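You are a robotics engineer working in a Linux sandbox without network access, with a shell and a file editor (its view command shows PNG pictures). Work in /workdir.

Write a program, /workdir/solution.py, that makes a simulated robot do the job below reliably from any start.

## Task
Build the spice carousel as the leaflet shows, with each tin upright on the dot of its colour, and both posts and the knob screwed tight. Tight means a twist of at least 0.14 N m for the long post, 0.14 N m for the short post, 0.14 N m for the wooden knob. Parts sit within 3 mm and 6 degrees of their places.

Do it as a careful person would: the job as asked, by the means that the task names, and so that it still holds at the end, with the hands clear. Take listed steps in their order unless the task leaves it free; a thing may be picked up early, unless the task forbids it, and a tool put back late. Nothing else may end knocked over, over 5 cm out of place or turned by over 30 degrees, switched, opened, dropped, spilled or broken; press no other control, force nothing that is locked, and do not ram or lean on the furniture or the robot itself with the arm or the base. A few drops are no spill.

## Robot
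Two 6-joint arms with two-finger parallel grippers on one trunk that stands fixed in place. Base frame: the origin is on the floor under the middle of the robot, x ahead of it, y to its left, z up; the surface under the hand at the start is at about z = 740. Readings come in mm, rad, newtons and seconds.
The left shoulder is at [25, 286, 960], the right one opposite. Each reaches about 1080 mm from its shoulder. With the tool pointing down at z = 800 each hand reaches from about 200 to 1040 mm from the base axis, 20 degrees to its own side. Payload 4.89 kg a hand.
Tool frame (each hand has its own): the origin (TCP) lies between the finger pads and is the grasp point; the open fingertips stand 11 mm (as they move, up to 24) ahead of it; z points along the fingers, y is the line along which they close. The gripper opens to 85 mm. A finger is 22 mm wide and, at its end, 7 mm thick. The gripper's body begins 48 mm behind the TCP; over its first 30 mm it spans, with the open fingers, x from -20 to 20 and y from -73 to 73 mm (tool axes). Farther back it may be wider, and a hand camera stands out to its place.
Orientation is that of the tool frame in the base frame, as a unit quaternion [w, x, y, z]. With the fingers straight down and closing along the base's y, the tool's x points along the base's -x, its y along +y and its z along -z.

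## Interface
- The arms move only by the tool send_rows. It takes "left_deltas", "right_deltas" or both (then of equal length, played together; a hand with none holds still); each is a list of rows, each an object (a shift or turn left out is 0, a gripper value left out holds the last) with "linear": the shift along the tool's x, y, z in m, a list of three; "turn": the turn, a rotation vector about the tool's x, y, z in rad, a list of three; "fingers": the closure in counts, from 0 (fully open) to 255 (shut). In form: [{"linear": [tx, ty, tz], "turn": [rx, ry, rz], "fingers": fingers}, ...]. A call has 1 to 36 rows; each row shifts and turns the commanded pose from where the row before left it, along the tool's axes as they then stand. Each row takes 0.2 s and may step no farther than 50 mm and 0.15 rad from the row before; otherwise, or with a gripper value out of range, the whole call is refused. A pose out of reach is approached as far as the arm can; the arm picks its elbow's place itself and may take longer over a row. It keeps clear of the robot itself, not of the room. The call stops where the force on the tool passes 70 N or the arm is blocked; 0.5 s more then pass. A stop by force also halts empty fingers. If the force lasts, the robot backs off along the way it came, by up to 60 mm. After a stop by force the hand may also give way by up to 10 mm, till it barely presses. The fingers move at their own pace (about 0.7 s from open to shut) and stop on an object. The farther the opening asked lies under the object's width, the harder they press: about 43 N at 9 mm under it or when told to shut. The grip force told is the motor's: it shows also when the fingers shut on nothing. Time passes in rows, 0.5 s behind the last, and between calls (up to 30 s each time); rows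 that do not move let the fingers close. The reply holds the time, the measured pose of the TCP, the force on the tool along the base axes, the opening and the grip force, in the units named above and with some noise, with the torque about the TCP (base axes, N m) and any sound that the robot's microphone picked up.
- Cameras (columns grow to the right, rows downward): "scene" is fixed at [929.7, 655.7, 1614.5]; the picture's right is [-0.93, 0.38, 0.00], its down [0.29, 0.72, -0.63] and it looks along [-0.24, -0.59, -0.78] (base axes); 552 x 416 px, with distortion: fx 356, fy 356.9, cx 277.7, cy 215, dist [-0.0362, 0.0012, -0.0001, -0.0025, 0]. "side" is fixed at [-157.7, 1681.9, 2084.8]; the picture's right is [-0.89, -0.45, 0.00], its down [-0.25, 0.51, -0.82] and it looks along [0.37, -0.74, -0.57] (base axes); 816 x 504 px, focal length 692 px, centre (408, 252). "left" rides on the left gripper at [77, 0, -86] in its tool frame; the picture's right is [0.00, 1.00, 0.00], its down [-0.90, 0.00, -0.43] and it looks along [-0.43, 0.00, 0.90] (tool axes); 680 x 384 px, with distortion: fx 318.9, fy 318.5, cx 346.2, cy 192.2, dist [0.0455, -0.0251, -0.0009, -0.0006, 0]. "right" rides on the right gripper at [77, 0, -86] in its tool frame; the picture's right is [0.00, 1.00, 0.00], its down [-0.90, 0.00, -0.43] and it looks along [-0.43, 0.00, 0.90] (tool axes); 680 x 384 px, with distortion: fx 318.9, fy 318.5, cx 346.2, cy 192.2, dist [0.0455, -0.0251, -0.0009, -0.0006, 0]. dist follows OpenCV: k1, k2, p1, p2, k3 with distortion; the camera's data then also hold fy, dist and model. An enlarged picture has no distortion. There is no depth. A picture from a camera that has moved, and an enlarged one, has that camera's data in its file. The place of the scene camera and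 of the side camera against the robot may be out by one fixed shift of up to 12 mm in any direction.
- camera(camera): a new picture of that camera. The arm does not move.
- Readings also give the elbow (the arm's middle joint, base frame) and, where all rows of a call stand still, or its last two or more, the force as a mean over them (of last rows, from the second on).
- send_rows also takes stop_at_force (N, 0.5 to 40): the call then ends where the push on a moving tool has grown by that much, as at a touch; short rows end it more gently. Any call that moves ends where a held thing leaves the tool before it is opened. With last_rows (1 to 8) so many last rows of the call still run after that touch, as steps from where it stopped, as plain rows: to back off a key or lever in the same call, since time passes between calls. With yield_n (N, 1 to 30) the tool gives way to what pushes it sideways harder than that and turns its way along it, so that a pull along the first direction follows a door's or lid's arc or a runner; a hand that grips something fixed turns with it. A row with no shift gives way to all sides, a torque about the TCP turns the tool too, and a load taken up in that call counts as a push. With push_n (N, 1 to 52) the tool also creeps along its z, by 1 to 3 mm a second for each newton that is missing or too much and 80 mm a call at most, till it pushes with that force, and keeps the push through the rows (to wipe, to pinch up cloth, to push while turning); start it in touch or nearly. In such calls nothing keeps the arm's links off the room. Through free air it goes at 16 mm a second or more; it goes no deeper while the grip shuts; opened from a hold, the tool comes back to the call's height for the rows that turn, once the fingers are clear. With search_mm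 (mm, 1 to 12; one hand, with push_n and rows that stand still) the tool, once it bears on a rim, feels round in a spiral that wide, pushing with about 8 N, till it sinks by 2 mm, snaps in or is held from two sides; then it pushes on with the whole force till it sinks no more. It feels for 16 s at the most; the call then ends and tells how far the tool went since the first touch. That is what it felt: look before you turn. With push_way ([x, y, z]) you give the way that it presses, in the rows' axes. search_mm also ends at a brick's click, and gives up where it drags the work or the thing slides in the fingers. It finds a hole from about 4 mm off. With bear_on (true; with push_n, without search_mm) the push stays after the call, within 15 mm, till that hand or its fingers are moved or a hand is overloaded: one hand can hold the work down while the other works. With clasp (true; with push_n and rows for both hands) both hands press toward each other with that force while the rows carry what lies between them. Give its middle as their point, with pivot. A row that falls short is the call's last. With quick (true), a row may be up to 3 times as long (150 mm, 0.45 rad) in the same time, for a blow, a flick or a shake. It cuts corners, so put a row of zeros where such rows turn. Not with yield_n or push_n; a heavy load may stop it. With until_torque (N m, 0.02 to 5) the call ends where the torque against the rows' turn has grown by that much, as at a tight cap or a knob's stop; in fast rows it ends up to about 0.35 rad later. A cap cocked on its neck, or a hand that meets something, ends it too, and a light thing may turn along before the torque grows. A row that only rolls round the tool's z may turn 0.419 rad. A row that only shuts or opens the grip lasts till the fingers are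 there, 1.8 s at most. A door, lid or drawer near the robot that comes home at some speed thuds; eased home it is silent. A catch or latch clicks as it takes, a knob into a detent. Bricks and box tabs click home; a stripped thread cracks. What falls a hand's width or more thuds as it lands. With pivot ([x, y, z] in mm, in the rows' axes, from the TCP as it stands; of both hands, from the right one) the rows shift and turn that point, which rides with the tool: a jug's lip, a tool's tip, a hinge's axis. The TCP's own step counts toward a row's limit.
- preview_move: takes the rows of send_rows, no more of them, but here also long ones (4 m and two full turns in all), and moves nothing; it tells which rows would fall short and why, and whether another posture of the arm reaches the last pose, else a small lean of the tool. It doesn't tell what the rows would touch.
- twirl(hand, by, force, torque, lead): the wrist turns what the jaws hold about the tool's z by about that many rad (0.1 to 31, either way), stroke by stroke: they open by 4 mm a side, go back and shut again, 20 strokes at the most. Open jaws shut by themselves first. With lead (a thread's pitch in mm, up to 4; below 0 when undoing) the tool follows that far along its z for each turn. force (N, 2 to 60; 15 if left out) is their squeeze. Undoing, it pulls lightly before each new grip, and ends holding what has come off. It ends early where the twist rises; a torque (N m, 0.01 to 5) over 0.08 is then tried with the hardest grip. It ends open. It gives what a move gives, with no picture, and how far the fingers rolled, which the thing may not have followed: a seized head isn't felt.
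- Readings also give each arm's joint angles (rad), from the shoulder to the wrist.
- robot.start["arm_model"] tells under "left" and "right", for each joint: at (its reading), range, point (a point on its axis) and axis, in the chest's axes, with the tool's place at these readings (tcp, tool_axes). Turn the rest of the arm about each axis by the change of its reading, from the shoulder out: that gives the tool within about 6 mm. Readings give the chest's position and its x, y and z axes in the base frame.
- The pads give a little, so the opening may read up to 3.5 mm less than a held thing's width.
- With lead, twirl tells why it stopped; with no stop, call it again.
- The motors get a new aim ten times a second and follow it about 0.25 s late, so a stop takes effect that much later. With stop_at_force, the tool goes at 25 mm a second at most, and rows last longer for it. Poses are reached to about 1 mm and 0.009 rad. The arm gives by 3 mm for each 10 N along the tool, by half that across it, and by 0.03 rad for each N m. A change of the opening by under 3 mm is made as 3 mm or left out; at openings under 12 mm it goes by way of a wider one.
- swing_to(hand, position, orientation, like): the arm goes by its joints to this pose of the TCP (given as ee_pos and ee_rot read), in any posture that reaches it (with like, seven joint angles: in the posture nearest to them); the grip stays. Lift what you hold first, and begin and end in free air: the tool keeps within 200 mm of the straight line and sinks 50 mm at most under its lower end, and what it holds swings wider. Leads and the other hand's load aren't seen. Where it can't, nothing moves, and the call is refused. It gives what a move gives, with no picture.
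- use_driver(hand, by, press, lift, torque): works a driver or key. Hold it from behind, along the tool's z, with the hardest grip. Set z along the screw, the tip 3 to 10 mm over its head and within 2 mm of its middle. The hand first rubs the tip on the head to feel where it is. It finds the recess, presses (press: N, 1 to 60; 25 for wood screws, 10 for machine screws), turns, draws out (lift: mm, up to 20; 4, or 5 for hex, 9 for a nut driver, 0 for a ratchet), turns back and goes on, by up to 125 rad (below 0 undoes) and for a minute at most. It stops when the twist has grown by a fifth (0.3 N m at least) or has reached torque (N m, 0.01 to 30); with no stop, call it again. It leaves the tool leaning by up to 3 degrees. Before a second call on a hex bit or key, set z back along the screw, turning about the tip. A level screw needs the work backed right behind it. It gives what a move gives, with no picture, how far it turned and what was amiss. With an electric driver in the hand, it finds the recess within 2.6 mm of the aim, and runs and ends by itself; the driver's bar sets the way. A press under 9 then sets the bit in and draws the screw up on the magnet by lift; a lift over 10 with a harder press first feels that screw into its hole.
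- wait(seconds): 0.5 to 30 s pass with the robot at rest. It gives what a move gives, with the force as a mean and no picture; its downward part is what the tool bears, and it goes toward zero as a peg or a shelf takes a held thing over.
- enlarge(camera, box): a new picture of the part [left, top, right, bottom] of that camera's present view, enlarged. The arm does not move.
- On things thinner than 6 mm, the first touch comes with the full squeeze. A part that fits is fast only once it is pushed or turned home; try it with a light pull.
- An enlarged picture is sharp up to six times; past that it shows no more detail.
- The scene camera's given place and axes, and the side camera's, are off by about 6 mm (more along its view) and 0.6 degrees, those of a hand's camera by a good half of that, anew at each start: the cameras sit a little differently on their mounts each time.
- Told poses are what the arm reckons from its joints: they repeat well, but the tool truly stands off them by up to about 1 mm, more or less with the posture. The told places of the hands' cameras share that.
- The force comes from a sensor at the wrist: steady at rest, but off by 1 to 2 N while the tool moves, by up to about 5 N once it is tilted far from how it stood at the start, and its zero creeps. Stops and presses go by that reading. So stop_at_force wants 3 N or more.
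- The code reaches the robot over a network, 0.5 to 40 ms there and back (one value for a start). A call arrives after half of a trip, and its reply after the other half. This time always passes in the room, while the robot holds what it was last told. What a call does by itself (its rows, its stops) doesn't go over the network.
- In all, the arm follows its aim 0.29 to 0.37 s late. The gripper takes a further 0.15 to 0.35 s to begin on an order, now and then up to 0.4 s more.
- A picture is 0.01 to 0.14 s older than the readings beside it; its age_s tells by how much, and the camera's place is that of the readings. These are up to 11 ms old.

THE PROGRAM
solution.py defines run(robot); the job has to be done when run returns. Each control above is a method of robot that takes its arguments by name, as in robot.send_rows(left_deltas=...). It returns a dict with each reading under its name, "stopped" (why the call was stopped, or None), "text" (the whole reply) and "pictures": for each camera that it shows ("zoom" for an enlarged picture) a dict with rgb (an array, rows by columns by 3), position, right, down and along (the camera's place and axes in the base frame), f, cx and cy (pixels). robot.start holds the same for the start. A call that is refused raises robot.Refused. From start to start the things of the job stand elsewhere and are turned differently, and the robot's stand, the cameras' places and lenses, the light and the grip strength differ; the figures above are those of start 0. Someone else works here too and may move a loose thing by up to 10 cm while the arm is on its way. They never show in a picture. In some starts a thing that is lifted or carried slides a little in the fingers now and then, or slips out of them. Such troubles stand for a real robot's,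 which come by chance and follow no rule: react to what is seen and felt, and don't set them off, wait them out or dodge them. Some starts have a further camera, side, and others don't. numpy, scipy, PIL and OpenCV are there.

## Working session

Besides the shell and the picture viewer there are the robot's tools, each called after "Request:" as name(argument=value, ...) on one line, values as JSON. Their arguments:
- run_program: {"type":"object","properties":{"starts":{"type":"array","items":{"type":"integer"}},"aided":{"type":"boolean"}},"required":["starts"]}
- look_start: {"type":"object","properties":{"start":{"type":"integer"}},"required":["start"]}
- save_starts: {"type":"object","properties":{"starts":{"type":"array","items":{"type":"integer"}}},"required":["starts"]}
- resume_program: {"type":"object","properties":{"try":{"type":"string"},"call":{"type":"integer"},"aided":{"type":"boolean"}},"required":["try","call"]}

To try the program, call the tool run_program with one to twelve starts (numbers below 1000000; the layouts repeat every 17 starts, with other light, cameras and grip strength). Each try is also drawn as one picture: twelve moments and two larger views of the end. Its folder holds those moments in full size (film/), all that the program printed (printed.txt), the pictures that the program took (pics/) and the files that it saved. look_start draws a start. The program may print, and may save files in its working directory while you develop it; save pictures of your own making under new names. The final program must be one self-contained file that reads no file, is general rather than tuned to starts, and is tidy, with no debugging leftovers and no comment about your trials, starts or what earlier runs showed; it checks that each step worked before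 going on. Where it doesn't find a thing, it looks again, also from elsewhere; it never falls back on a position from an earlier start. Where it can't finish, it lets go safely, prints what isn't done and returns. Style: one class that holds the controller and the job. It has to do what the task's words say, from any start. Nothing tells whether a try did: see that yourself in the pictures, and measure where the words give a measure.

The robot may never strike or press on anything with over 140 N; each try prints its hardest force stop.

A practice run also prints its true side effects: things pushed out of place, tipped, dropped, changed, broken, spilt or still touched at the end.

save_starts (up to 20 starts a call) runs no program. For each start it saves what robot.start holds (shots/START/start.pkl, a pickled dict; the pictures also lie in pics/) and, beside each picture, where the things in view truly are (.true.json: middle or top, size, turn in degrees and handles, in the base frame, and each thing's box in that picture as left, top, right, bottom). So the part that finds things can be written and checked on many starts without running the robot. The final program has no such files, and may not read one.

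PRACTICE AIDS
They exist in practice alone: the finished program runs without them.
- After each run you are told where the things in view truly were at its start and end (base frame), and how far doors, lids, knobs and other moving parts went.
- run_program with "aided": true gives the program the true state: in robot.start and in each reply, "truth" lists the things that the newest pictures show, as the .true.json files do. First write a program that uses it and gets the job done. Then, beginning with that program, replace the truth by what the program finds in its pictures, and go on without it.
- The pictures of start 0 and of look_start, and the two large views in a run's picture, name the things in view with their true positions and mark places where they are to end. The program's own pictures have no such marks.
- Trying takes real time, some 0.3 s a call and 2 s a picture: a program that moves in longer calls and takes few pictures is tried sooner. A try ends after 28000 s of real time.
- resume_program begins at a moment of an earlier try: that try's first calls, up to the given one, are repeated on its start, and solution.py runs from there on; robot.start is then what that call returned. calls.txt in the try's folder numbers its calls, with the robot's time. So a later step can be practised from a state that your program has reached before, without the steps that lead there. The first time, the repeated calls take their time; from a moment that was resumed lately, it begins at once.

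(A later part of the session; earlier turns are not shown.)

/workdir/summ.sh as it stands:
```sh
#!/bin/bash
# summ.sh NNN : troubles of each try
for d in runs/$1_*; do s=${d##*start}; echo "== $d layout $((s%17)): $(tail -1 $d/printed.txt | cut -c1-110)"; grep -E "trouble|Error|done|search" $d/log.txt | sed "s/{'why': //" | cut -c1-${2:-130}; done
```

```bash
cd /workdir; ./summ.sh 025 170; grep -h -E "twirl|twists" runs/025_start167/log.txt | cut -c1-260
```

```text
== runs/025_start158 layout 5: The carousel is built, and both posts and the knob are tight.
[94 161s] trouble 'the ring has been moved'}
[495 960s] trouble 'the right hand did not arrive: stopped in row 8 (right hand): the held thing left the tool; the commanded pose is now the measured one'}
[1129 2392s] done 20 2385.224299430847 231.884380406
== runs/025_start162 layout 9: The carousel is built, and both posts and the knob are tight.
[111 212s]  search [-3.67  1.35 -0.39] F [-0.4, -4.9, 7.8] T [0.04, 0.03, 0.01] w 42.8 
[1003 2216s] done 20 2323.072405576706 220.020016289
== runs/025_start163 layout 10: The carousel is built, and both posts and the knob are tight.
[1009 2153s] done 20 2257.720282793045 219.878937655
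== runs/025_start164 layout 11: The carousel is built, and both posts and the knob are tight.
[1038 2233s] done 20 2389.087247133255 208.178572336
== runs/025_start165 layout 12: The carousel is built, and both posts and the knob are tight.
[193 342s]  search [-0.32 -0.31  2.63] F [0.0, 0.5, 0.3] T [0.06, -0.06, 0.01] w 23.7 stopped in row 5 (right hand): it sank and bears again, or is held from two sides; t
[1135 2465s] done 20 2554.4466938972473 244.301236474
== runs/025_start167 layout 14: The carousel is built, and both posts and the knob are tight.
[363 737s] trouble 'the left hand did not arrive: stopped in row 15 (left hand): the held thing left the tool; the commanded pose is now the measured one'}
[977 1994s]  search [ 0.87  0.64 -1.8 ] F [-0.1, 0.2, -0.8] T [0.13, -0.03, -0.01] w 44.5 stopped in row 5 (right hand): it sank and bears again, or is held from two side
[1280 2726s] done 20 2805.650297164917 283.752368
== runs/025_start169 layout 16: The carousel is built, and both posts and the knob are tight.
[990 2127s] done 20 2315.260411977768 223.007418776
== runs/025_start172 layout 2: The carousel is built, and both posts and the knob are tight.
[199 361s] trouble 'the long post has slipped out of the fingers'}
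[1104 2190s] trouble 'the right hand did not arrive: stopped in row 23 (right hand): the held thing left the tool; the commanded pose is now the measured one'}
[1216 2403s] trouble 'the pink tin has slipped out of the fingers'}
[1461 2971s] done 20 2884.893090248108 314.715983357
[192 402s] twirl {'rolled': 18.326, 'why': None, 'f': [-0.4, 1.0, 0.1]}
[193 423s] twirl {'rolled': 0.14, 'why': 'the twist at the wrist rose to the torque asked for', 'f': [0.3, 0.6, -0.1]}
[244 491s] twists {'t': array([0.  , 0.08, 0.12, 0.14, 0.14, 0.16, 0.16, 0.15, 0.19, 0.21]), 'force': np.float64(0.7)}
[866 1806s] twirl {'rolled': 18.326, 'why': None, 'f': [-0.2, 0.8, -2.6]}
[867 1827s] twirl {'rolled': 0.14, 'why': 'the twist at the wrist rose to the torque asked for', 'f': [-0.3, 0.7, -2.7]}
[944 1920s] twists {'t': array([0.  , 0.08, 0.08, 0.06, 0.11, 0.14, 0.12, 0.1 , 0.09, 0.15, 0.14, 0.16, 0.17, 0.18, 0.18, 0.16, 0.18, 0.18, 0.4 ]), 'force': np.float64(2.4)}
[1212 2513s] twirl {'rolled': 15.184, 'why': None, 'f': [0.0, -1.1, 0.0]}
[1213 2586s] twirl {'rolled': 15.708, 'why': None, 'f': [0.0, -0.7, 0.4]}
[1214 2636s] twirl {'rolled': 6.301, 'why': 'the twist at the wrist rose to the torque asked for', 'f': [0.1, -1.0, 0.2]}
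[1270 2707s] twists {'t': array([0.  , 0.08, 0.08, 0.11, 0.1 , 0.13, 0.18, 0.17, 0.18, 0.15, 0.22, 0.21]), 'force': np.float64(1.0)}
```

View /workdir/runs/025_start172/film.png

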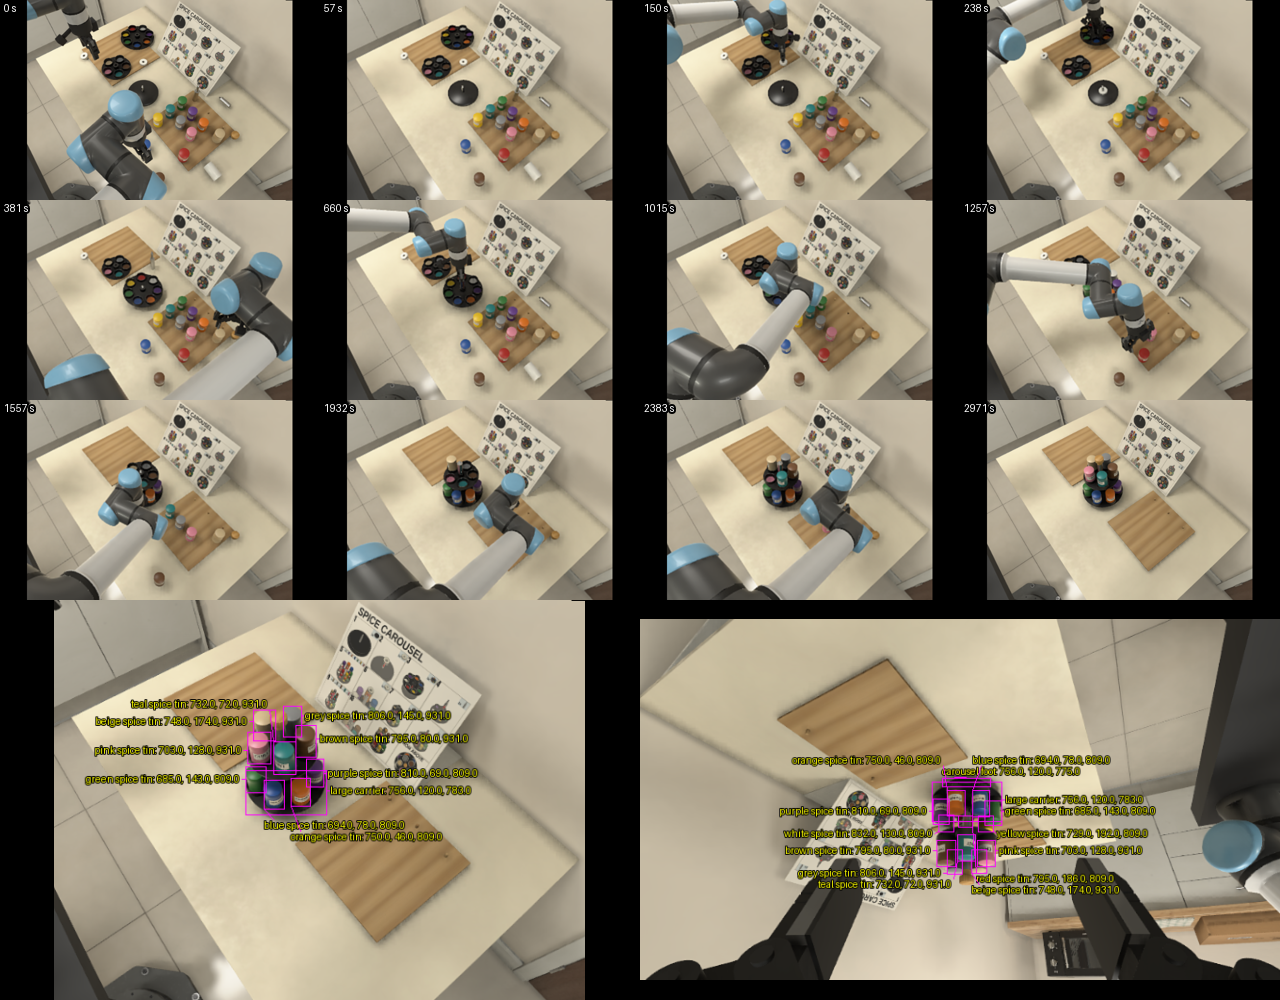

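```bash
cd /workdir; cat src/a_geom.py
```

```text
"""Builds the spice carousel: finds the parts with the hand cameras, sets them upright, fits and screws them."""
from contextlib import suppress
from functools import lru_cache
from itertools import permutations, product
from types import SimpleNamespace as Record

import cv2
import numpy as np
from scipy.optimize import linear_sum_assignment
from scipy.spatial.transform import Rotation

# Raised where a step does not work out, with the reason and any parts that have to be looked for anew.
Trouble = RuntimeError

# Lengths are in mm and angles in rad. A part's frame lies in the middle of its underside, z pointing to its top.
X, Y, Z = np.eye(3)
DOWN = np.diag([-1.0, 1.0, -1.0])

# drums: (from z, to z, radius) of the cylinders that make up a part; rims: (radius, z) of its visible circles.
SHAPES = {
    'tin': Record(drums=[(0, 7, 21.9), (7, 56, 21.5), (56, 70, 21.9)], rims=[(21.9, 69.5), (21.9, 2.2)]),
    'ring': Record(drums=[(0, 12, 22)], rims=[(21.9, 11.7), (21.9, 0.4), (6.4, 10.5), (6.4, 1.5)]),
    'foot': Record(drums=[(0, 12, 80), (12, 18, 66), (18, 57, 6), (57, 69, 3.9)], rims=[(80, 12), (3.2, 69)]),
    'long post': Record(drums=[(0, 80, 12), (80, 119, 6), (119, 131, 3.9)],
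                        rims=[(11.7, 0.3), (4.6, 0), (12, 15), (11.9, 79.8), (3.2, 131)]),
    'short post': Record(drums=[(0, 60, 12), (60, 72, 3.9)],
                         rims=[(11.7, 0.3), (4.6, 0), (12, 15), (11.9, 59.6), (3.2, 71.5)]),
    'knob': Record(drums=[(0, 15, 12), (15, 33, 18.6)], rims=[(11.6, 0.2), (4.6, 0), (18.3, 15.3), (18.2, 32.7)]),
    'large carrier': Record(drums=[(0, 4, 103.2), (4, 26, 15)], rims=[(103.2, 3.4), (15, 25.3), (6.35, 26)],
                            pitch=75.2, colours=('white', 'red', 'yellow', 'green', 'blue', 'orange', 'purple')),
    'small carrier': Record(drums=[(0, 4, 83.2), (4, 26, 15)], rims=[(83.2, 3.4), (15, 25.3), (6.35, 26)],
                            pitch=55.2, colours=('beige', 'pink', 'teal', 'brown', 'grey')),
    'carrier board': Record(drums=[], rims=[], size=(328, 338)),
    'tin board': Record(drums=[], rims=[], size=(298, 298)),
    'fingers': Record(drums=[], rims=[], size=(22, 85)),
    'table edge': Record(drums=[], rims=[], size=(0, 600)),
    'leaflet': Record(drums=[], rims=[], size=(306, 422)),
}
# The tins' colours against the table's.
TINTS = {
    'white': (1.0, 1.04, 1.12), 'red': (0.84, 0.31, 0.33), 'yellow': (1.03, 0.9, 0.29), 'green': (0.31, 0.6, 0.37),
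    'blue': (0.3, 0.47, 0.88), 'orange': (0.99, 0.56, 0.25), 'purple': (0.48, 0.34, 0.73), 'beige': (0.9, 0.84, 0.74),
    'pink': (1.01, 0.67, 0.85), 'teal': (0.25, 0.62, 0.7), 'brown': (0.55, 0.43, 0.36), 'grey': (0.63, 0.66, 0.75),
}
# What there is, in the order in which it is looked for.
STOCK = {'large carrier': 1, 'small carrier': 1, 'foot': 1, 'tin': 12, 'ring': 2,
         'long post': 1, 'knob': 1, 'short post': 1}
# The leaflet's steps: the part, its mate (whose axis it shares or whose dot it stands on) and its height above that.
STEPS = [
    ('ring', 'foot', 18),
    ('large carrier', 'foot', 30),
    ('long post', 'large carrier', 29.4),
    *((colour, 'large carrier', 4) for colour in ('white', 'purple', 'orange', 'blue', 'green', 'yellow', 'red')),
    ('ring', 'large carrier', 109.7),
    ('small carrier', 'large carrier', 121.7),
    ('short post', 'small carrier', 27.8),
    *((colour, 'small carrier', 4) for colour in ('beige', 'grey', 'brown', 'teal', 'pink')),
    ('knob', 'small carrier', 87.5),
]
# How a part is held: its width, the heights on its axis that the fingers may aim at, how far their tips may go past
# that, how far they may lean against the axis as it is fitted, and how far above its seat it first meets something.
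HOLDS = {
    'tin': Record(width=43.8, heights=(55, 45, 35), bites=(13, 8), lean=30, entry=17),
    'ring': Record(width=44, heights=(6,), bites=(3.5, 1), lean=15, entry=51),
    'large carrier': Record(width=30, heights=(18,), bites=(9, 5), lean=15, entry=39),
    'small carrier': Record(width=30, heights=(18,), bites=(2, 0, -2), lean=15, entry=39),
    'long post': Record(width=24, heights=(72, 55), bites=(8, 3), lean=0, entry=12),
    'short post': Record(width=24, heights=(45, 35), bites=(10, 6, 3, 0), lean=0, entry=12),
    'knob': Record(width=37.2, heights=(24,), bites=(8, 4, 0), lean=0, entry=12),
}
# The screwed parts and the turns that take them home.
SCREWED = {'long post': 3, 'short post': 3, 'knob': 6}
# The thread's pitch, the twist (N m) to tighten to, and the least steady twist that counts as tight.
THREAD = Record(pitch=1.25, aim=0.2, least=0.165)
# The parts that may lie on their side.
ROLLING = ('tin', 'long post', 'short post', 'knob')
# A carrier's pocket: the heights of its floor and rim, and the radii of its wall and its dot.
POCKET = Record(floor=4.0, top=20.5, inner=23.5, outer=26.6, dot=18.9)
BOARD_HEIGHT = 9.0
PEGS = [(119, y, BOARD_HEIGHT) for y in (-100, 0, 100)]
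LEAFLET_SLOPE = np.array([0.5, 0.0, 0.866])
WALL_GAP = 36.0
# How far a thing that stands flat on the table may be off, along and about the axes.
FLAT = (9, 9, 0.1, 1e-4, 1e-4, 0.03)
HANDS = ('right', 'left')
SQUEEZE = 11
ROLL_LIMIT = 2.9
# Views of a board's surroundings: the target (ahead of its middle and inward), azimuth, zenith angle and distance.
TOUR = [(-200, -130, 0, 12, 390), (30, -140, 0, 15, 390), (-40, -60, -75, 28, 340),
        (130, 0, 0, 28, 370), (0, 40, 75, 28, 340), (40, 130, 0, 15, 390),
        (110, 280, 10, 30, 400), (-110, 280, 40, 22, 380), (-200, 100, 0, 12, 390)]


# Geometry

def without(parts, *skipped):
    return [part for part in parts if all(part is not other for other in skipped)]


def unit(v):
    return v / np.maximum(np.linalg.norm(v, axis=-1, keepdims=True), 1e-9)


def turn(rotvec):
    return Rotation.from_rotvec(rotvec).as_matrix()


def rotvec(matrix):
    return Rotation.from_matrix(matrix).as_rotvec()


def swing(a, b):
    """The shortest rotation that takes direction a to direction b."""
    normal = np.cross(a, b)
    if np.linalg.norm(normal) < 1e-9:
        normal = np.cross(a, X if abs(a[0]) < 0.9 else Y)
    return turn(unit(normal) * angle(a, b))


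def angle(a, b):
    return np.arctan2(np.linalg.norm(np.cross(a, b), axis=-1), np.sum(a * b, axis=-1))


def bearing(v):
    return np.arctan2(v[1], v[0])


def frame(rot, pos):
    """4 x 4 poses from rotations and positions; both may be stacks."""
    rot, pos = np.asarray(rot, float), np.asarray(pos, float)
    pose = np.zeros(np.broadcast_shapes(rot.shape[:-2], pos.shape[:-1]) + (4, 4))
    pose[..., :3, :3], pose[..., :3, 3], pose[..., 3, 3] = rot, pos, 1
    return pose


def shifted(pose, by):
    return frame(pose[..., :3, :3], pose[..., :3, 3] + by)


def apply(pose, points):
    return np.asarray(points, float) @ np.swapaxes(pose[..., :3, :3], -1, -2) + (
        pose[..., None, :3, 3] if np.ndim(points) > 1 else pose[..., :3, 3])


# The parts' shapes

def length(kind):
    return max((drum[1] for drum in SHAPES[kind].drums), default=0.0)


def girth(kind):
    return max(drum[2] for drum in SHAPES[kind].drums)


def thread_length(kind):
    return THREAD.pitch * SCREWED.get(kind, 0)


def is_round(kind):
    return kind in ROLLING + ('ring', 'foot')


def middle(part):
    return part.pose[:3, 3] + part.pose[:3, 2] * length(part.kind) / 2


def pockets(kind):
    """The middles of a carrier's dots in its own frame."""
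    shape = SHAPES[kind]
    count = len(getattr(shape, 'colours', ()))
    return np.array([[shape.pitch * np.cos(a), shape.pitch * np.sin(a), POCKET.floor]
                     for a in np.arange(count) * 2 * np.pi / max(count, 1)]).reshape(-1, 3)


def drums(parts):
    """The cylinders of these parts as rows of base, axis, length and radius."""
    rows = []
    for part in parts:
        base, axis = part.pose[:3, 3], part.pose[:3, 2]
        rows += [[*(base + low * axis), *axis, high - low, radius] for low, high, radius in SHAPES[part.kind].drums]
        rows += [[*at, *axis, POCKET.top - POCKET.floor, POCKET.outer] for at in apply(part.pose, pockets(part.kind))]
    return np.array(rows, float).reshape(-1, 8)


def drums_hide(rows, points, eye, slack=0.6):
    """Which points lie behind one of the cylinders, seen from the eye."""
    start, ray = points[:, None] - rows[:, :3], (eye - points)[:, None]
    along, rise = np.sum(start * rows[:, 3:6], -1), np.sum(ray * rows[:, 3:6], -1) + 1e-9
    a = np.sum(ray * ray, -1) - rise ** 2 + 1e-9
    b = np.sum(start * ray, -1) - along * rise
    root = np.sqrt(np.maximum(b * b - a * (np.sum(start * start, -1) - along ** 2 - (rows[:, 7] - slack) ** 2), 0))
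    ends = (slack - along) / rise, (rows[:, 6] - slack - along) / rise
    enter = np.maximum(np.maximum((-b - root) / a, np.minimum(*ends)), 0)
    leave = np.minimum(np.minimum((-b + root) / a, np.maximum(*ends)), 1)
    return np.any(leave > enter, axis=1)


def box_hides(pose, low, high, points, eye):
    """Which points lie behind a box that spans low to high in the given frame."""
    start, end = apply(np.linalg.inv(pose), points), apply(np.linalg.inv(pose), eye)
    ends = (low - start) / (end - start + 1e-9), (high - start) / (end - start + 1e-9)
    return np.minimum(np.maximum(*ends).min(1), 1) > np.maximum(np.minimum(*ends).max(1), 0)


def fingertip(width):
    """How far the fingertips stand ahead of the TCP at this opening."""
    return np.sqrt(57.5 ** 2 - (width / 2 - 5.7) ** 2) - 33


def finger_boxes(width):
    """Boxes (low, high) in the tool frame round the fingers and their links."""
    tip, half = fingertip(width), width / 2
    boxes = []
    for side in (-1, 1):
        for reach, thick, near, far in ((12.5, 14, -1.5, 38), (16, 36, 36, 110)):
            ys = sorted((side * (half - 0.5), side * (half + thick)))
            boxes.append((np.array([-reach, ys[0], tip - far]), np.array([reach, ys[1], tip - near])))
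    return boxes


def circle(centre, radius, count):
    a = (np.arange(count) + 0.5) * 2 * np.pi / count
    out = np.stack([np.cos(a), np.sin(a), 0 * a], 1)
    return centre + radius * out, out[:, [1, 0, 2]] * [-1, 1, 0]


def line(start, end, step):
    start, end = np.asarray(start, float), np.asarray(end, float)
    count = max(int(np.linalg.norm(end - start) / step), 1)
    return start + (np.arange(count)[:, None] + 0.5) / count * (end - start), np.tile(unit(end - start), (count, 1))


def straight_edges(kind, step, eye=Z):
    """The straight edges of a thing as points and tangents; of a board, those that bound it as seen from the eye."""
    if not hasattr(SHAPES[kind], 'size'):
        return []
    deep, wide = SHAPES[kind].size
    if kind == 'table edge':
        return [line(-wide / 2 * Y, wide / 2 * Y, step)]
    if kind == 'fingers':
        x, tip = deep / 2, fingertip(wide)
        chains = [[(x, y * 1.14, tip), (x, y, tip), (-x, y, tip), (-x, y, tip - 30)] for y in (-wide / 2, wide / 2)]
        return [line(chain[i], chain[i + 1], 1.5) for chain in chains for i in range(3)]
    if kind == 'leaflet':
        rungs = np.outer((4, 11.5, 99, 187.5, 275, deep), LEAFLET_SLOPE)
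        rails = np.outer((-wide / 2, -202, -101, 0, 101, 202, wide / 2), Y)
        return ([line(at - 202 * Y, at + 202 * Y, step) for at in rungs]
                + [line(at, at + 275 * LEAFLET_SLOPE, step) for at in rails])
    sides = [(sign * out, run) for out, run in permutations((deep / 2 * X, wide / 2 * Y)) for sign in (1, -1)]
    sides = [(out + BOARD_HEIGHT * Z * (eye @ out < out @ out), run) for out, run in sides]
    return [line(out - run, out + run, step) for out, run in sides]


def outline(part, eye):
    """Points and tangents of a part's edges as seen from the eye, with the points at which to test their view."""
    shape, near = SHAPES[part.kind], apply(np.linalg.inv(part.pose), eye)
    pieces = [circle(z * Z, radius, int(np.clip(2 * radius, 10, 60))) for radius, z in shape.rims]
    pieces += straight_edges(part.kind, 12, near)
    away, toward = np.hypot(*near[:2]), unit(near * [1, 1, 0])
    for low, high, radius in shape.drums:
        if away > 1.5 * radius and (high - low) * away / np.linalg.norm(near) > 3:
            for side in (-1, 1):
                out = radius / away * toward + side * np.sqrt(1 - (radius / away) ** 2) * np.cross(Z, toward)
                pieces.append(line(radius * out + low * Z, radius * out + high * Z, 3))
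    pieces = [(points, tangents, points) for points, tangents in pieces]
    if part.kind == 'ring':
        for index, lift in ((2, 1.5), (3, -1.5)):
            pieces[index] = (*pieces[index][:2], pieces[index][0] + lift * Z)
    for centre in pockets(part.kind):
        points, tangents = circle(centre, POCKET.dot, 32)
        mouth = points + (near - points) * (POCKET.top - POCKET.floor) / (near[2] - POCKET.floor)
        seen = np.linalg.norm((mouth - centre)[:, :2], axis=1) < POCKET.inner - 1.5
        pieces.append((points[seen], tangents[seen], mouth[seen]))
    points, tangents, probes = (np.concatenate(column) for column in zip(*pieces))
    return apply(part.pose, points), tangents @ part.pose[:3, :3].T, apply(part.pose, probes)


def drum_distance(rows, points):
    """The distance of each point from each cylinder, below zero inside it."""
    along = points @ rows[:, 3:6].T - np.sum(rows[:, :3] * rows[:, 3:6], 1)
    square = np.sum(points * points, -1)[..., None] - 2 * points @ rows[:, :3].T + np.sum(rows[:, :3] ** 2, 1)
    radial = np.sqrt(np.maximum(square - along ** 2, 0)) - rows[:, 7]
    axial = np.maximum(-along, along - rows[:, 6])
    return np.hypot(np.maximum(radial, 0), np.maximum(axial, 0)) + np.minimum(np.maximum(radial, axial), 0)


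def spheres(part):
    """Spheres (rows of middle and radius) in a part's own frame that trace its surface."""
    rows = []
    for low, high, radius in SHAPES[part.kind].drums:
        ball = min(radius, (high - low) / 2, 6)
        for z in np.linspace(low + ball, high - ball, int((high - low) / 12) + 1):
            ring = circle(z * Z, radius - ball, int(np.clip((radius - ball) / 1.5, 1, 36)))[0]
            rows.append(np.column_stack([ring, np.full(len(ring), ball)]))
    rows += [[[*(at + 8 * Z), 8]] for centre in pockets(part.kind) for at in circle(centre, POCKET.outer - 8, 6)[0]]
    return np.concatenate(rows)


def overlap(a, b):
    """How deep two parts reach into one another."""
    if np.linalg.norm(middle(a) - middle(b)) > sum(girth(p.kind) + length(p.kind) / 2 for p in (a, b)):
        return -np.inf
    depths = []
    for one, other in ((a, b), (b, a)):
        balls = spheres(one)
        depths.append(np.max(balls[:, 3:] - drum_distance(drums([other]), apply(one.pose, balls[:, :3]))))
    return max(depths)
```

```bash
cd /workdir; cat src/b_vision.py src/c_detect.py
```

```text
# Fitting shapes to pictures

def make_view(picture, tool, width, mount):
    """A picture with its camera; mount is the camera's correction (shift and turn), shared by all views of a hand."""
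    axes = np.column_stack([picture['right'], picture['down'], picture['along']])
    rgb = np.array(picture['rgb'], np.uint8)
    smooth = cv2.GaussianBlur(np.sqrt(rgb.astype(np.float32) + 12) * 22, (0, 0), 1.0)
    du, dv = (cv2.Sobel(smooth, cv2.CV_32F, *order, ksize=3, scale=1 / 8) for order in ((1, 0), (0, 1)))
    noise = max(0.35, float(np.percentile(np.sqrt(np.sum(du * du + dv * dv, 2)), 35)))
    uu, vv, uv = (np.sum(a * b, 2) for a, b in ((du, du), (dv, dv), (du, dv)))
    shading = np.sqrt(sum(np.sum(cv2.GaussianBlur(slope, (0, 0), 3) ** 2, 2) for slope in (du, dv)))
    sharp = np.maximum(np.sqrt(uu + vv) - shading - noise / 2, 0) ** 2
    sharp /= cv2.dilate(sharp, np.ones((3, 3))) + (noise + 0.6) ** 2
    grain = np.dstack([vv - uu, -2 * uv]) * (sharp / (uu + vv + 1e-6))[..., None]
    pixels = rgb[::4, ::4].reshape(-1, 3)
    low, high = np.percentile(pixels.min(1), (70, 92))
    white = pixels[(pixels.min(1) >= low) & (pixels.min(1) <= high)].mean(0, np.float32)
    return Record(rgb=rgb, white=white, grain=np.float16(grain), slopes=[np.int16(128 * du), np.int16(128 * dv)],
                  noise=noise, f=picture['f'], centre=np.array([picture['cx'], picture['cy']]) - 0.5,
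                  size=np.array(rgb.shape[1::-1]), tool=tool, width=width, mount=mount,
                  told=frame(Rotation.from_matrix(axes).as_matrix(), picture['position']))


def camera(view):
    return view.told @ frame(turn(view.mount[3:]), view.mount[:3])


def project(view, points):
    """Pixels and depths of points."""
    pose = camera(view)
    local = (points - pose[:3, 3]) @ pose[:3, :3]
    depth = np.maximum(local[..., 2], 1.0)
    return view.centre + view.f * local[..., :2] / depth[..., None], depth


def sample(image, pixels):
    """The image at any array of pixels; zero outside it."""
    count, channels = pixels.size // 2, image.shape[2:]
    sheet = np.zeros((count // 256 + 1, 256, 2), np.float32)
    sheet.reshape(-1, 2)[:count] = pixels.reshape(-1, 2)
    values = cv2.remap(image, sheet, None, cv2.INTER_LINEAR, borderMode=cv2.BORDER_CONSTANT)
    return values.reshape(-1, *channels)[:count].reshape(*pixels.shape[:-1], *channels)


def in_sight(view, points, blockers):
    """Which points lie in the picture and are hidden neither by the fingers nor by the cylinders."""
    pixels, eye = project(view, points)[0], camera(view)[:3, 3]
    seen = np.all((pixels > 3) & (pixels < view.size - 4), axis=1)
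    for low, high in finger_boxes(view.width):
        seen &= ~box_hides(view.tool, low, high, points, eye)
    if len(blockers) and seen.any():
        seen[seen] = ~drums_hide(blockers, points[seen], eye)
    return seen


def edges_of(part, view, others=()):
    """The visible edge points of a part with their pixels, their normals in the picture and their mm per pixel."""
    points, tangents, probes = outline(part, camera(view)[:3, 3])
    seen = in_sight(view, probes, drums([part, *without(others, part)]))
    points, tangents = points[seen], tangents[seen]
    pixels, depth = project(view, points)
    along = unit(project(view, points + 0.1 * tangents)[0] - pixels)
    return Record(points=points, pixels=pixels, normals=along[:, ::-1] * [1, -1], scale=depth / view.f)


def match(view, edges, span):
    """For each edge point the offset (pixels) to the likeliest edge within about span mm, and its strength (0 to 1)."""
    spread = np.maximum(span / edges.scale, 1.2)[:, None]
    reach = int(min(np.ceil(1.6 * spread.max()) + 1, 40))
    steps = np.arange(-reach, reach + 1)
    pixels = edges.pixels[:, None] + steps[:, None] * edges.normals[:, None]
    du, dv = (sample(slope, pixels) / 128 for slope in view.slopes)
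    nu, nv = edges.normals[:, None, :1], edges.normals[:, None, 1:]
    across, along = np.linalg.norm(nu * du + nv * dv, axis=2), np.linalg.norm(nu * dv - nv * du, axis=2)
    before, here, after = across[:, :-2], across[:, 1:-1], across[:, 2:]
    clean = np.maximum(here - 1.5 * along[:, 1:-1] - 0.5 * view.noise, 0) * (here >= before) * (here > after)
    strength = clean / (clean + 2 * view.noise)
    offset = steps[1:-1] + np.clip(0.5 * (before - after) / np.minimum(before - 2 * here + after, -1e-6), -0.5, 0.5)
    best = np.argmax(strength * clean ** 0.25 * np.exp(-0.5 * (offset / spread) ** 2), axis=1)[:, None]
    return np.take_along_axis(offset, best, 1)[:, 0], np.take_along_axis(strength, best, 1)[:, 0]


def fit(parts, views, spans, leeway, axes=np.eye(3), others=(), mount=None, joined=False):
    """Moves the parts till their edges lie on those in the views.

    spans: the search width (mm) of each round; leeway: how far a part may be off along and about the axes;
    mount: a camera correction to be fitted together with them; joined: they move as one body.
    """
    slots = [0 if joined else index for index in range(len(parts))]
    count = 6 * (slots[-1] + 1)
    prior = np.concatenate([np.tile(leeway, count // 6), [5, 5, 7, 0.012, 0.012, 0.012]]) ** -2.0
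    moved = np.zeros(count + 6)
    moved[count:] = 0 if mount is None else mount
    for span in spans:
        blocks, centres = [], [middle(part) for part in parts]
        for slot, part in zip(slots, parts):
            for view in views:
                edges = edges_of(part, view, others)
                if len(edges.points) < 6:
                    continue
                offset, strength = match(view, edges, span)
                eye = camera(view)
                local = (edges.points - eye[:3, 3]) @ eye[:3, :3]
                pull = np.column_stack([edges.normals, -np.sum(edges.normals * local[:, :2], 1) / local[:, 2]])
                world = pull @ eye[:3, :3].T
                rows = np.zeros((len(offset), count + 6))
                lever = np.cross(edges.points - centres[slot], world)
                rows[:, 6 * slot:6 * slot + 6] = np.hstack([world @ axes, lever @ axes])
                if view.mount is mount:
                    rows[:, count:] = -np.hstack([pull, np.cross(local, pull)])
                blur = np.hypot(0.5 * edges.scale, 0.12)
                blocks.append((rows, offset * edges.scale, strength / blur ** 2 / 4, np.maximum(blur, span / 3)))
        if not blocks:
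            return
        rows, miss, weight, width = (np.concatenate(column) for column in zip(*blocks))
        step = np.zeros(count + 6)
        for tighten in (3.0, 1.5, 1.0):
            trust = weight / (1 + ((miss - rows @ step) / (tighten * width)) ** 2) ** 2
            stiffness = rows.T @ (rows * trust[:, None]) + np.diag(prior)
            step = np.linalg.solve(stiffness, rows.T @ (trust * miss) - prior * moved)
        moved += step
        for slot, part in zip(slots, parts):
            shift, twist = step[6 * slot:6 * slot + 6].reshape(2, 3)
            centre, spin = centres[slot], turn(axes @ twist)
            part.pose = frame(spin @ part.pose[:3, :3], centre + axes @ shift + spin @ (part.pose[:3, 3] - centre))
        if mount is not None:
            mount += step[count:]


def agreement(parts, views, others=(), span=0.7):
    """How well (0 to 1) the views bear out the parts' visible edges."""
    scores = [np.zeros(4)]
    for part, view in product(parts, views):
        edges = edges_of(part, view, others)
        if len(edges.points) >= 6:
            offset, strength = match(view, edges, span)
            scores.append(strength * np.exp(-0.5 * (offset / np.maximum(span / edges.scale, 1.0)) ** 2))
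    return float(np.concatenate(scores).mean())


def uncovered(view, things):
    """A mask of the pixels that show neither the fingers nor these things; of a board, only its edges count."""
    hulls = [apply(view.tool, list(product(*zip(low, high)))) for low, high in finger_boxes(view.width)]
    for row in drums(things):
        rim = circle(0, row[7] + 2.5, 20)[0] @ swing(Z, row[3:6]).T + row[:3]
        hulls.append(np.vstack([rim - 2 * row[3:6], rim + (row[6] + 2) * row[3:6]]))
    for thing in things:
        edges = [apply(thing.pose, points) for points, _ in straight_edges(thing.kind, 6)]
        if thing.kind == 'leaflet':
            edges = [np.vstack(edges + [edge * [1, 1, 0] + thing.pose[2, 3] * Z for edge in edges])]
        if thing.kind == 'table edge':
            edges = [apply(thing.pose, lattice(X, Y, (500, 1000), 50) + 497 * X)]
        margins = (3 * X, -3 * X, 3 * Y, -3 * Y, -BOARD_HEIGHT * Z)
        hulls += [np.vstack([edge + margin for margin in margins]) for edge in edges]
    mask = np.ones(view.rgb.shape[:2], np.float32)
    for hull in hulls:
        pixels, depth = project(view, hull)
        if np.any(depth > 10):
            cv2.fillConvexPoly(mask, cv2.convexHull(np.round(pixels[depth > 10]).astype(np.int32)), 0)
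    return mask


@lru_cache(None)
def sketch(kind, polar):
    """A few points and tangents of a thing's edges in its own frame, as seen from so far off its axis toward its x."""
    part = Record(kind=kind, pose=np.eye(4))
    eye = middle(part) + 350 * np.array([np.sin(polar), 0, np.cos(polar)])
    points, tangents, probes = outline(part, eye)
    seen = np.flatnonzero(~drums_hide(drums([part]), probes, eye))
    some = seen[np.linspace(0, len(seen) - 1, 40 if is_round(kind) else 80).astype(int)]
    return points[some].astype(np.float32), tangents[some].astype(np.float32)


def likeness(kind, views, poses, tolerance, others=()):
    """For each pose of a thing: how much its edges run along edges in the views that the others do not explain."""
    total, count = np.zeros(len(poses)), np.full(len(poses), 0.7)
    for view in views:
        local = np.linalg.inv(camera(view)) @ poses
        centres = apply(local, length(kind) / 2 * Z)
        inside = np.all(np.abs(view.centre + view.f * centres[:, :2] / np.maximum(centres[:, 2:], 1) - view.size / 2)
                        < view.size / 2 + (10 if is_round(kind) else 200), axis=1)
        if not inside.any():
            continue
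        free, blur = uncovered(view, others), max(tolerance * view.f / np.median(centres[inside, 2]), 0.7)
        field = cv2.GaussianBlur(view.grain * free[..., None], (0, 0), blur) * np.hypot(blur, 1.2)
        field = np.dstack([field / np.sqrt(np.sum(field * field, 2, keepdims=True) + 0.4), free])
        polars = np.zeros(len(poses))
        if is_round(kind):
            eyes = -np.einsum('nij,ni->nj', local[:, :3, :3], centres)
            local[:, :3, :3] = local[:, :3, :3] @ turn(np.outer(np.arctan2(eyes[:, 1], eyes[:, 0]), Z))
            polars = np.round(angle(eyes, Z) / 0.25) * 0.25
        for polar in np.unique(polars[inside]):
            group = np.flatnonzero(inside & (polars == polar))
            for some in np.array_split(group, len(group) // 4000 + 1):
                rows = local[some, :3].astype(np.float32)
                (x, y, z), (dx, dy, dz) = (np.swapaxes(rows[:, :, :3], 0, 1) @ part.T for part in sketch(kind, polar))
                z = np.maximum(z + rows[:, 2, 3:], 1)
                u, v = (x + rows[:, 0, 3:]) / z, (y + rows[:, 1, 3:]) / z
                du, dv = dx - u * dz, dy - v * dz
                seen = sample(field, np.dstack([u, v]) * np.float32(view.f) + view.centre.astype(np.float32))
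                parallel = seen[..., 0] * (du * du - dv * dv) + seen[..., 1] * 2 * du * dv
                total[some] += np.mean(parallel / (du * du + dv * dv + 0.05), 1)
                count[some] += np.sqrt(seen[..., 2].mean(1))
    return total / count


def search(part, views, poses, tolerance, others=()):
    """Moves a part to the likeliest of these poses."""
    part.pose = poses[np.argmax(likeness(part.kind, views, poses, tolerance, others))]


def variations(part, shifts, turns):
    """The poses of a part under every combination of these shifts and of these turns about its middle."""
    spins, centre = turn(np.reshape(turns, (-1, 3))), middle(part)
    turned = frame(spins @ part.pose[:3, :3], centre + spins @ (part.pose[:3, 3] - centre))
    return shifted(turned[:, None], np.reshape(shifts, (1, -1, 3))).reshape(-1, 4, 4)


def yaws(degrees):
    """Turns about the vertical."""
    return np.outer(np.radians(degrees), Z)


def lattice(first, second, reach, step):
    """Shifts on a grid along two directions; reach gives how far it goes either way along each."""
    a, b = (step * np.arange(-(r // step), r // step + 1) for r in reach)
    return (a[:, None, None] * first + b[None, :, None] * second).reshape(-1, 3)


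# Finding the parts

def stances(kind):
    """The ways in which a part may rest: its poses with its middle over the origin."""
    if not is_round(kind):
        return frame(turn(np.outer(np.arange(0, 2 * np.pi / len(pockets(kind)), 0.15), Z)), 0 * Z)
    rots = [np.eye(3)]
    if kind in ROLLING:
        headings = np.arange(0, np.pi if kind == 'tin' else 2 * np.pi, np.pi / (18 if kind == 'long post' else 12))
        tilts = (0,) if kind == 'long post' else (-0.3, 0, 0.3)
        rots += [turn(yaw * Z) @ turn((np.pi / 2 + tilt) * Y) for yaw, tilt in product(headings, tilts)]
    return frame(rots, -length(kind) / 2 * np.array(rots)[:, :, 2])


def ground_height(fixtures, points):
    """The height of the table or the board under these points."""
    on_board = [np.all(2 * np.abs((points - board.pose[:3, 3]) @ board.pose[:3, :2]) < SHAPES[board.kind].size, -1)
                for board in fixtures[:2]]
    return fixtures[0].pose[2, 3] + BOARD_HEIGHT * np.any(on_board, 0)


def rested(kind, poses, fixtures):
    """The poses raised or lowered till the part just touches the table or a board."""
    axis = poses[:, :3, 2]
    down = unit(axis * axis[:, 2:] - Z + 1e-6 * X)
    gaps = np.inf
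    for (low, high, radius), out in product(SHAPES[kind].drums, (down, 0 * down, -down)):
        for z in np.linspace(low, high, int((high - low) / 15) + 2):
            points = poses[:, :3, 3] + z * axis + radius * out
            gaps = np.minimum(gaps, points[:, 2] - ground_height(fixtures, points))
    return shifted(poses, -np.outer(gaps, Z))


def busy_spots(kind, views, spots, known):
    """Those spots round which most views show edges that the known things do not explain."""
    total, count = np.zeros(len(spots)), np.full(len(spots), 0.3)
    for view in views:
        free = uncovered(view, known)
        pixels, depth = project(view, spots + min(girth(kind), length(kind) / 2) * Z)
        size = int(2.6 * girth(kind) * view.f / np.median(depth)) + 3
        edges = cv2.blur((np.linalg.norm(np.float32(view.grain), axis=2) > 0.5) * free, (size, size)) * size
        seen = sample(np.dstack([np.minimum(edges, 1.5) * free, free]), pixels)
        total, count = total + seen[:, 0], count + seen[:, 1]
    return spots[total > 0.9 * count]


def peaks(kind, poses, scores, count, apart, parallel):
    """Parts at the best poses that lie so far apart, or whose axes have less than this dot product."""
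    found, centres, scores = [], apply(poses, length(kind) / 2 * Z), scores.copy()
    while len(found) < count and scores.max(initial=0) > 0:
        best = np.argmax(scores)
        found.append(Record(kind=kind, pose=poses[best], score=scores[best]))
        dots = poses[:, :3, 2] @ poses[best, :3, 2]
        aligned = (dots if parallel > 0.9 else np.abs(dots)) > parallel
        scores[aligned & (np.linalg.norm(centres - centres[best], axis=1) < apart)] = 0
    return found


def guesses(kind, views, spots, known, fixtures, count):
    """So many distinct parts of this kind that may rest on the spots, the likeliest first."""
    spots = busy_spots(kind, views, spots, known + fixtures)
    spots = spots[np.all(drum_distance(drums(known), spots + 4 * Z) > 0.4 * girth(kind), axis=1)]
    poses = rested(kind, shifted(stances(kind)[:, None], spots).reshape(-1, 4, 4), fixtures)
    return peaks(kind, poses, likeness(kind, views, poses, 3.5, known + fixtures), count, min(girth(kind) + 2, 25), 0.7)


def home_in(part, views, known, fixtures, spans):
    """Takes a rough guess of a loose part to the pose that fits best; if it lies, also aslant or turned round."""
    axis, lies = part.pose[:3, 2], abs(part.pose[2, 2]) < 0.8
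    if lies:
        side = unit(np.cross(Z, axis))
        turns = lattice(side, Z, (0.41, 0.31), 0.1) + np.arcsin(axis[2]) * side
        shifts = lattice(np.cross(side, Z), side, (15, 9), 3)
        ways = [variations(way, shifts, turns) for way in (part, reversed_part(part))]
    else:
        turns = lattice(X, Y, (0.3, 0.3), 0.1) + rotvec(swing(axis, np.sign(axis[2]) * Z))
        turns = turns if is_round(part.kind) else yaws(range(-6, 7, 2))
        ways = [variations(part, lattice(X, Y, (4, 4), 2), turns)]
    poses = rested(part.kind, np.concatenate(ways), fixtures)
    scores = likeness(part.kind, views, poses, 1.8, known + fixtures)
    tries = peaks(part.kind, poses, scores, 10 if lies else 1, 5, 0.98)
    for attempt in tries:
        fit([attempt], views, spans, (3, 3, 2, 0.07, 0.07, 0.07), others=known)
        attempt.score = agreement([attempt], views, known, spans[-1])
    best = max(tries, key=lambda attempt: attempt.score, default=Record(pose=part.pose, score=0))
    part.pose, part.score = best.pose, best.score


def reversed_part(part):
    """The part with its ends swapped."""
    body = max(high for _, high, radius in SHAPES[part.kind].drums if radius > 9)
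    return Record(kind=part.kind, pose=part.pose @ frame(turn(np.pi * X), body * Z))


def find_boards(views, area, level):
    """The two boards, as the rectangles of their sizes that are much browner just inside than just outside."""
    cell = 4.0
    xs, ys = np.arange(area[0], area[1], cell), np.arange(area[2], area[3], cell)
    points = np.stack(np.meshgrid(xs, ys, [level + BOARD_HEIGHT], indexing='ij'), -1)[:, :, 0]
    brown, known = np.zeros((2, len(xs), len(ys)))
    for view in views:
        rgb = sample(view.rgb / view.white, project(view, points)[0])
        seen = in_sight(view, points.reshape(-1, 3), ()).reshape(points.shape[:2]) & (rgb.max(-1) > 0.35)
        brown += seen * np.clip((rgb[..., 0] - rgb[..., 2]) / (rgb[..., 0] + rgb[..., 2] + 0.3), 0, 0.2)
        known += seen
    brown, known = (brown / np.maximum(known, 1)).astype(np.float32), (known > 0).astype(np.float32)
    grid = np.stack(np.meshgrid(*[cell * np.arange(-60, 61)] * 2, [0], indexing='ij'), -1)[:, :, 0]
    turns, kinds, scores = turn(yaws(range(-9, 10, 3))), ('carrier board', 'tin board'), []
    for kind, rot in product(kinds, turns):
        out = np.max(np.abs(grid @ rot)[..., :2] - np.array(SHAPES[kind].size) / 2, -1)
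        means = []
        for band in ((out < -2) & (out > -16), (out > 2) & (out < 16)):
            total, share = (cv2.filter2D(image, -1, band / band.sum(), borderType=cv2.BORDER_CONSTANT)
                            for image in (brown, known))
            means.append(total / np.maximum(share, 0.6))
        scores.append(means[0] - means[1])
    scores, points = np.reshape(scores, (2, len(turns), -1)), points.reshape(-1, 3)
    first = points[scores.max((0, 1)).argmax()]
    near = np.linalg.norm(points - first, axis=1) < 280
    pairings = [scores * np.array(sides)[:, None] for sides in ((near, ~near), (~near, near))]
    scores = max(pairings, key=lambda pairing: pairing.max((1, 2)).sum())
    boards = []
    for kind, score in zip(kinds, scores):
        yaw, at = np.unravel_index(score.argmax(), score.shape)
        if score.max() > 0.04:
            boards.append(Record(kind=kind, pose=frame(turns[yaw], points[at] - BOARD_HEIGHT * Z)))
    return boards


def shade(views, points, normals, blockers):
    """The usual colour of these surface points against the table's."""
    samples = [np.zeros((0, 3))]
    for view in views:
        seen = in_sight(view, points, blockers) & (np.sum(unit(camera(view)[:3, 3] - points) * normals, 1) > 0.7)
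        if seen.any():
            samples.append(sample(view.rgb, project(view, points[seen])[0]) / view.white)
    samples = np.concatenate(samples)
    return np.median(samples, 0) if len(samples) > 3 else np.full(3, np.nan)


def tin_shade(tin, views, others):
    """The colour of a tin where it faces upward, clear of its label."""
    rim = circle(0, 1, 16)[0]
    points = apply(tin.pose, np.vstack([22 * rim + 11 * Z, 22 * rim + 59 * Z, 12 * rim, 12 * rim + 70 * Z]))
    normals = np.vstack([rim, rim, 0 * rim - Z, 0 * rim + Z]) @ tin.pose[:3, :3].T
    up = normals[:, 2] > 0.6
    return shade(views, points[up], normals[up], drums(without(others, tin)))


def colour_gap(seen, colour):
    """How unlike a shade is to one of the tins' colours; brightness counts for little."""
    ratio = np.log((seen + 0.08) / (np.array(TINTS[colour]) + 0.08))
    return np.nan_to_num(np.linalg.norm(ratio - 0.5 * ratio.mean()), nan=0.5)


def tin_names(tins, views, known):
    """The colours of some tins, out of those that the known parts leave over."""
    colours = [colour for colour in TINTS if all(part.name != colour for part in known)]
    shades = [tin_shade(tin, views, known + tins) for tin in tins]
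    gaps = np.reshape([[colour_gap(seen, colour) for colour in colours] for seen in shades], (len(tins), len(colours)))
    return [colours[index] for index in linear_sum_assignment(gaps)[1]]


def dot_gaps(carrier, tins, views):
    """For each pocket of a carrier: how unlike its dot, or the tin in it, is to the colour that belongs there."""
    gaps, filled = [], [tin.name for tin in tins]
    for colour, centre in zip(SHAPES[carrier.kind].colours, apply(carrier.pose, pockets(carrier.kind))):
        points = circle(centre + length('tin') * (colour in filled) * Z, 8, 8)[0]
        gaps.append(colour_gap(shade(views, points, Z, drums(tins)), colour))
    return np.array(gaps)


def carry(parts, move):
    for part in parts:
        part.pose = move @ part.pose


def about(pose, by):
    """The move that turns things by an angle about the z axis of a pose."""
    return pose @ frame(turn(by * Z), 0 * Z) @ np.linalg.inv(pose)


def match_dots(carrier, tins, views):
    """Turns a carrier with its tins by whole pockets till the colours are where the views show them."""
    count, gaps = len(pockets(carrier.kind)), []
    move = about(carrier.pose, 2 * np.pi / count)
    for _ in range(count):
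        gaps.append(np.sum(dot_gaps(carrier, tins, views)))
        carry([carrier, *tins], move)
    carry([carrier, *tins], np.linalg.matrix_power(move, int(np.argmin(gaps))))


def levelled(part):
    """A part's pose with its axis set vertical."""
    axis = part.pose[:3, 2]
    return variations(part, 0 * Z, rotvec(swing(axis, np.sign(axis[2]) * Z)))[0]


def extent(kind):
    """The radius of a ball round a part's middle that holds it with room to spare."""
    return np.hypot(girth(kind), length(kind) / 2) + 15


def centred(kind, pose):
    """A part's pose in the tool frame once the fingers have set it square and midway between them."""
    part, axis = Record(kind=kind, pose=pose), pose[:3, 2]
    square = unit(axis * (Y if abs(axis[1]) > 0.7 else X + Z))
    part.pose = variations(part, 0 * Z, rotvec(swing(axis, square)))[0]
    return shifted(part.pose, -middle(part) * Y)


def seat_of(name, mate, height):
    """The pose in which a part belongs: on its dot, or so high on its mate's axis."""
    at = pockets(mate.kind)[SHAPES[mate.kind].colours.index(name)] * [1, 1, 0] if name in TINTS else 0 * Z
    return frame(np.eye(3), apply(mate.pose, at) + height * Z)


def label_side(tin, views, others):
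    """1 if a tin's label lies toward the end taken for its top, as it should, -1 if toward the other, 0 if unseen."""
    axis, heights = tin.pose[:3, 2], np.arange(-20, 20.1, 0.5)
    arc, marks = np.arange(-1.1, 1.1, 0.025)[:, None, None], np.zeros(len(heights))
    for view in views:
        ray = camera(view)[:3, 3] - middle(tin)
        if abs(unit(ray) @ axis) < 0.65:
            side = unit(np.cross(axis, ray))
            out = np.cos(arc) * np.cross(side, axis) + np.sin(arc) * side
            points = middle(tin) + heights[:, None] * axis + 21.6 * out
            seen = in_sight(view, points.reshape(-1, 3), drums(others)).reshape(points.shape[:2]).all(1)
            skin = np.log(sample(view.rgb, project(view, points)[0]).mean(2) + 10)
            marks += np.sum(np.abs(skin - cv2.GaussianBlur(skin, (0, 0), 2))[seen] > 0.05, 0) * (np.abs(heights) < 14.5)
    lead = marks @ heights / (marks.sum() + 300)
    return np.sign(lead) * (abs(lead) > 1.1)


def title(name):
    return name + ' tin' if name in TINTS else name
```

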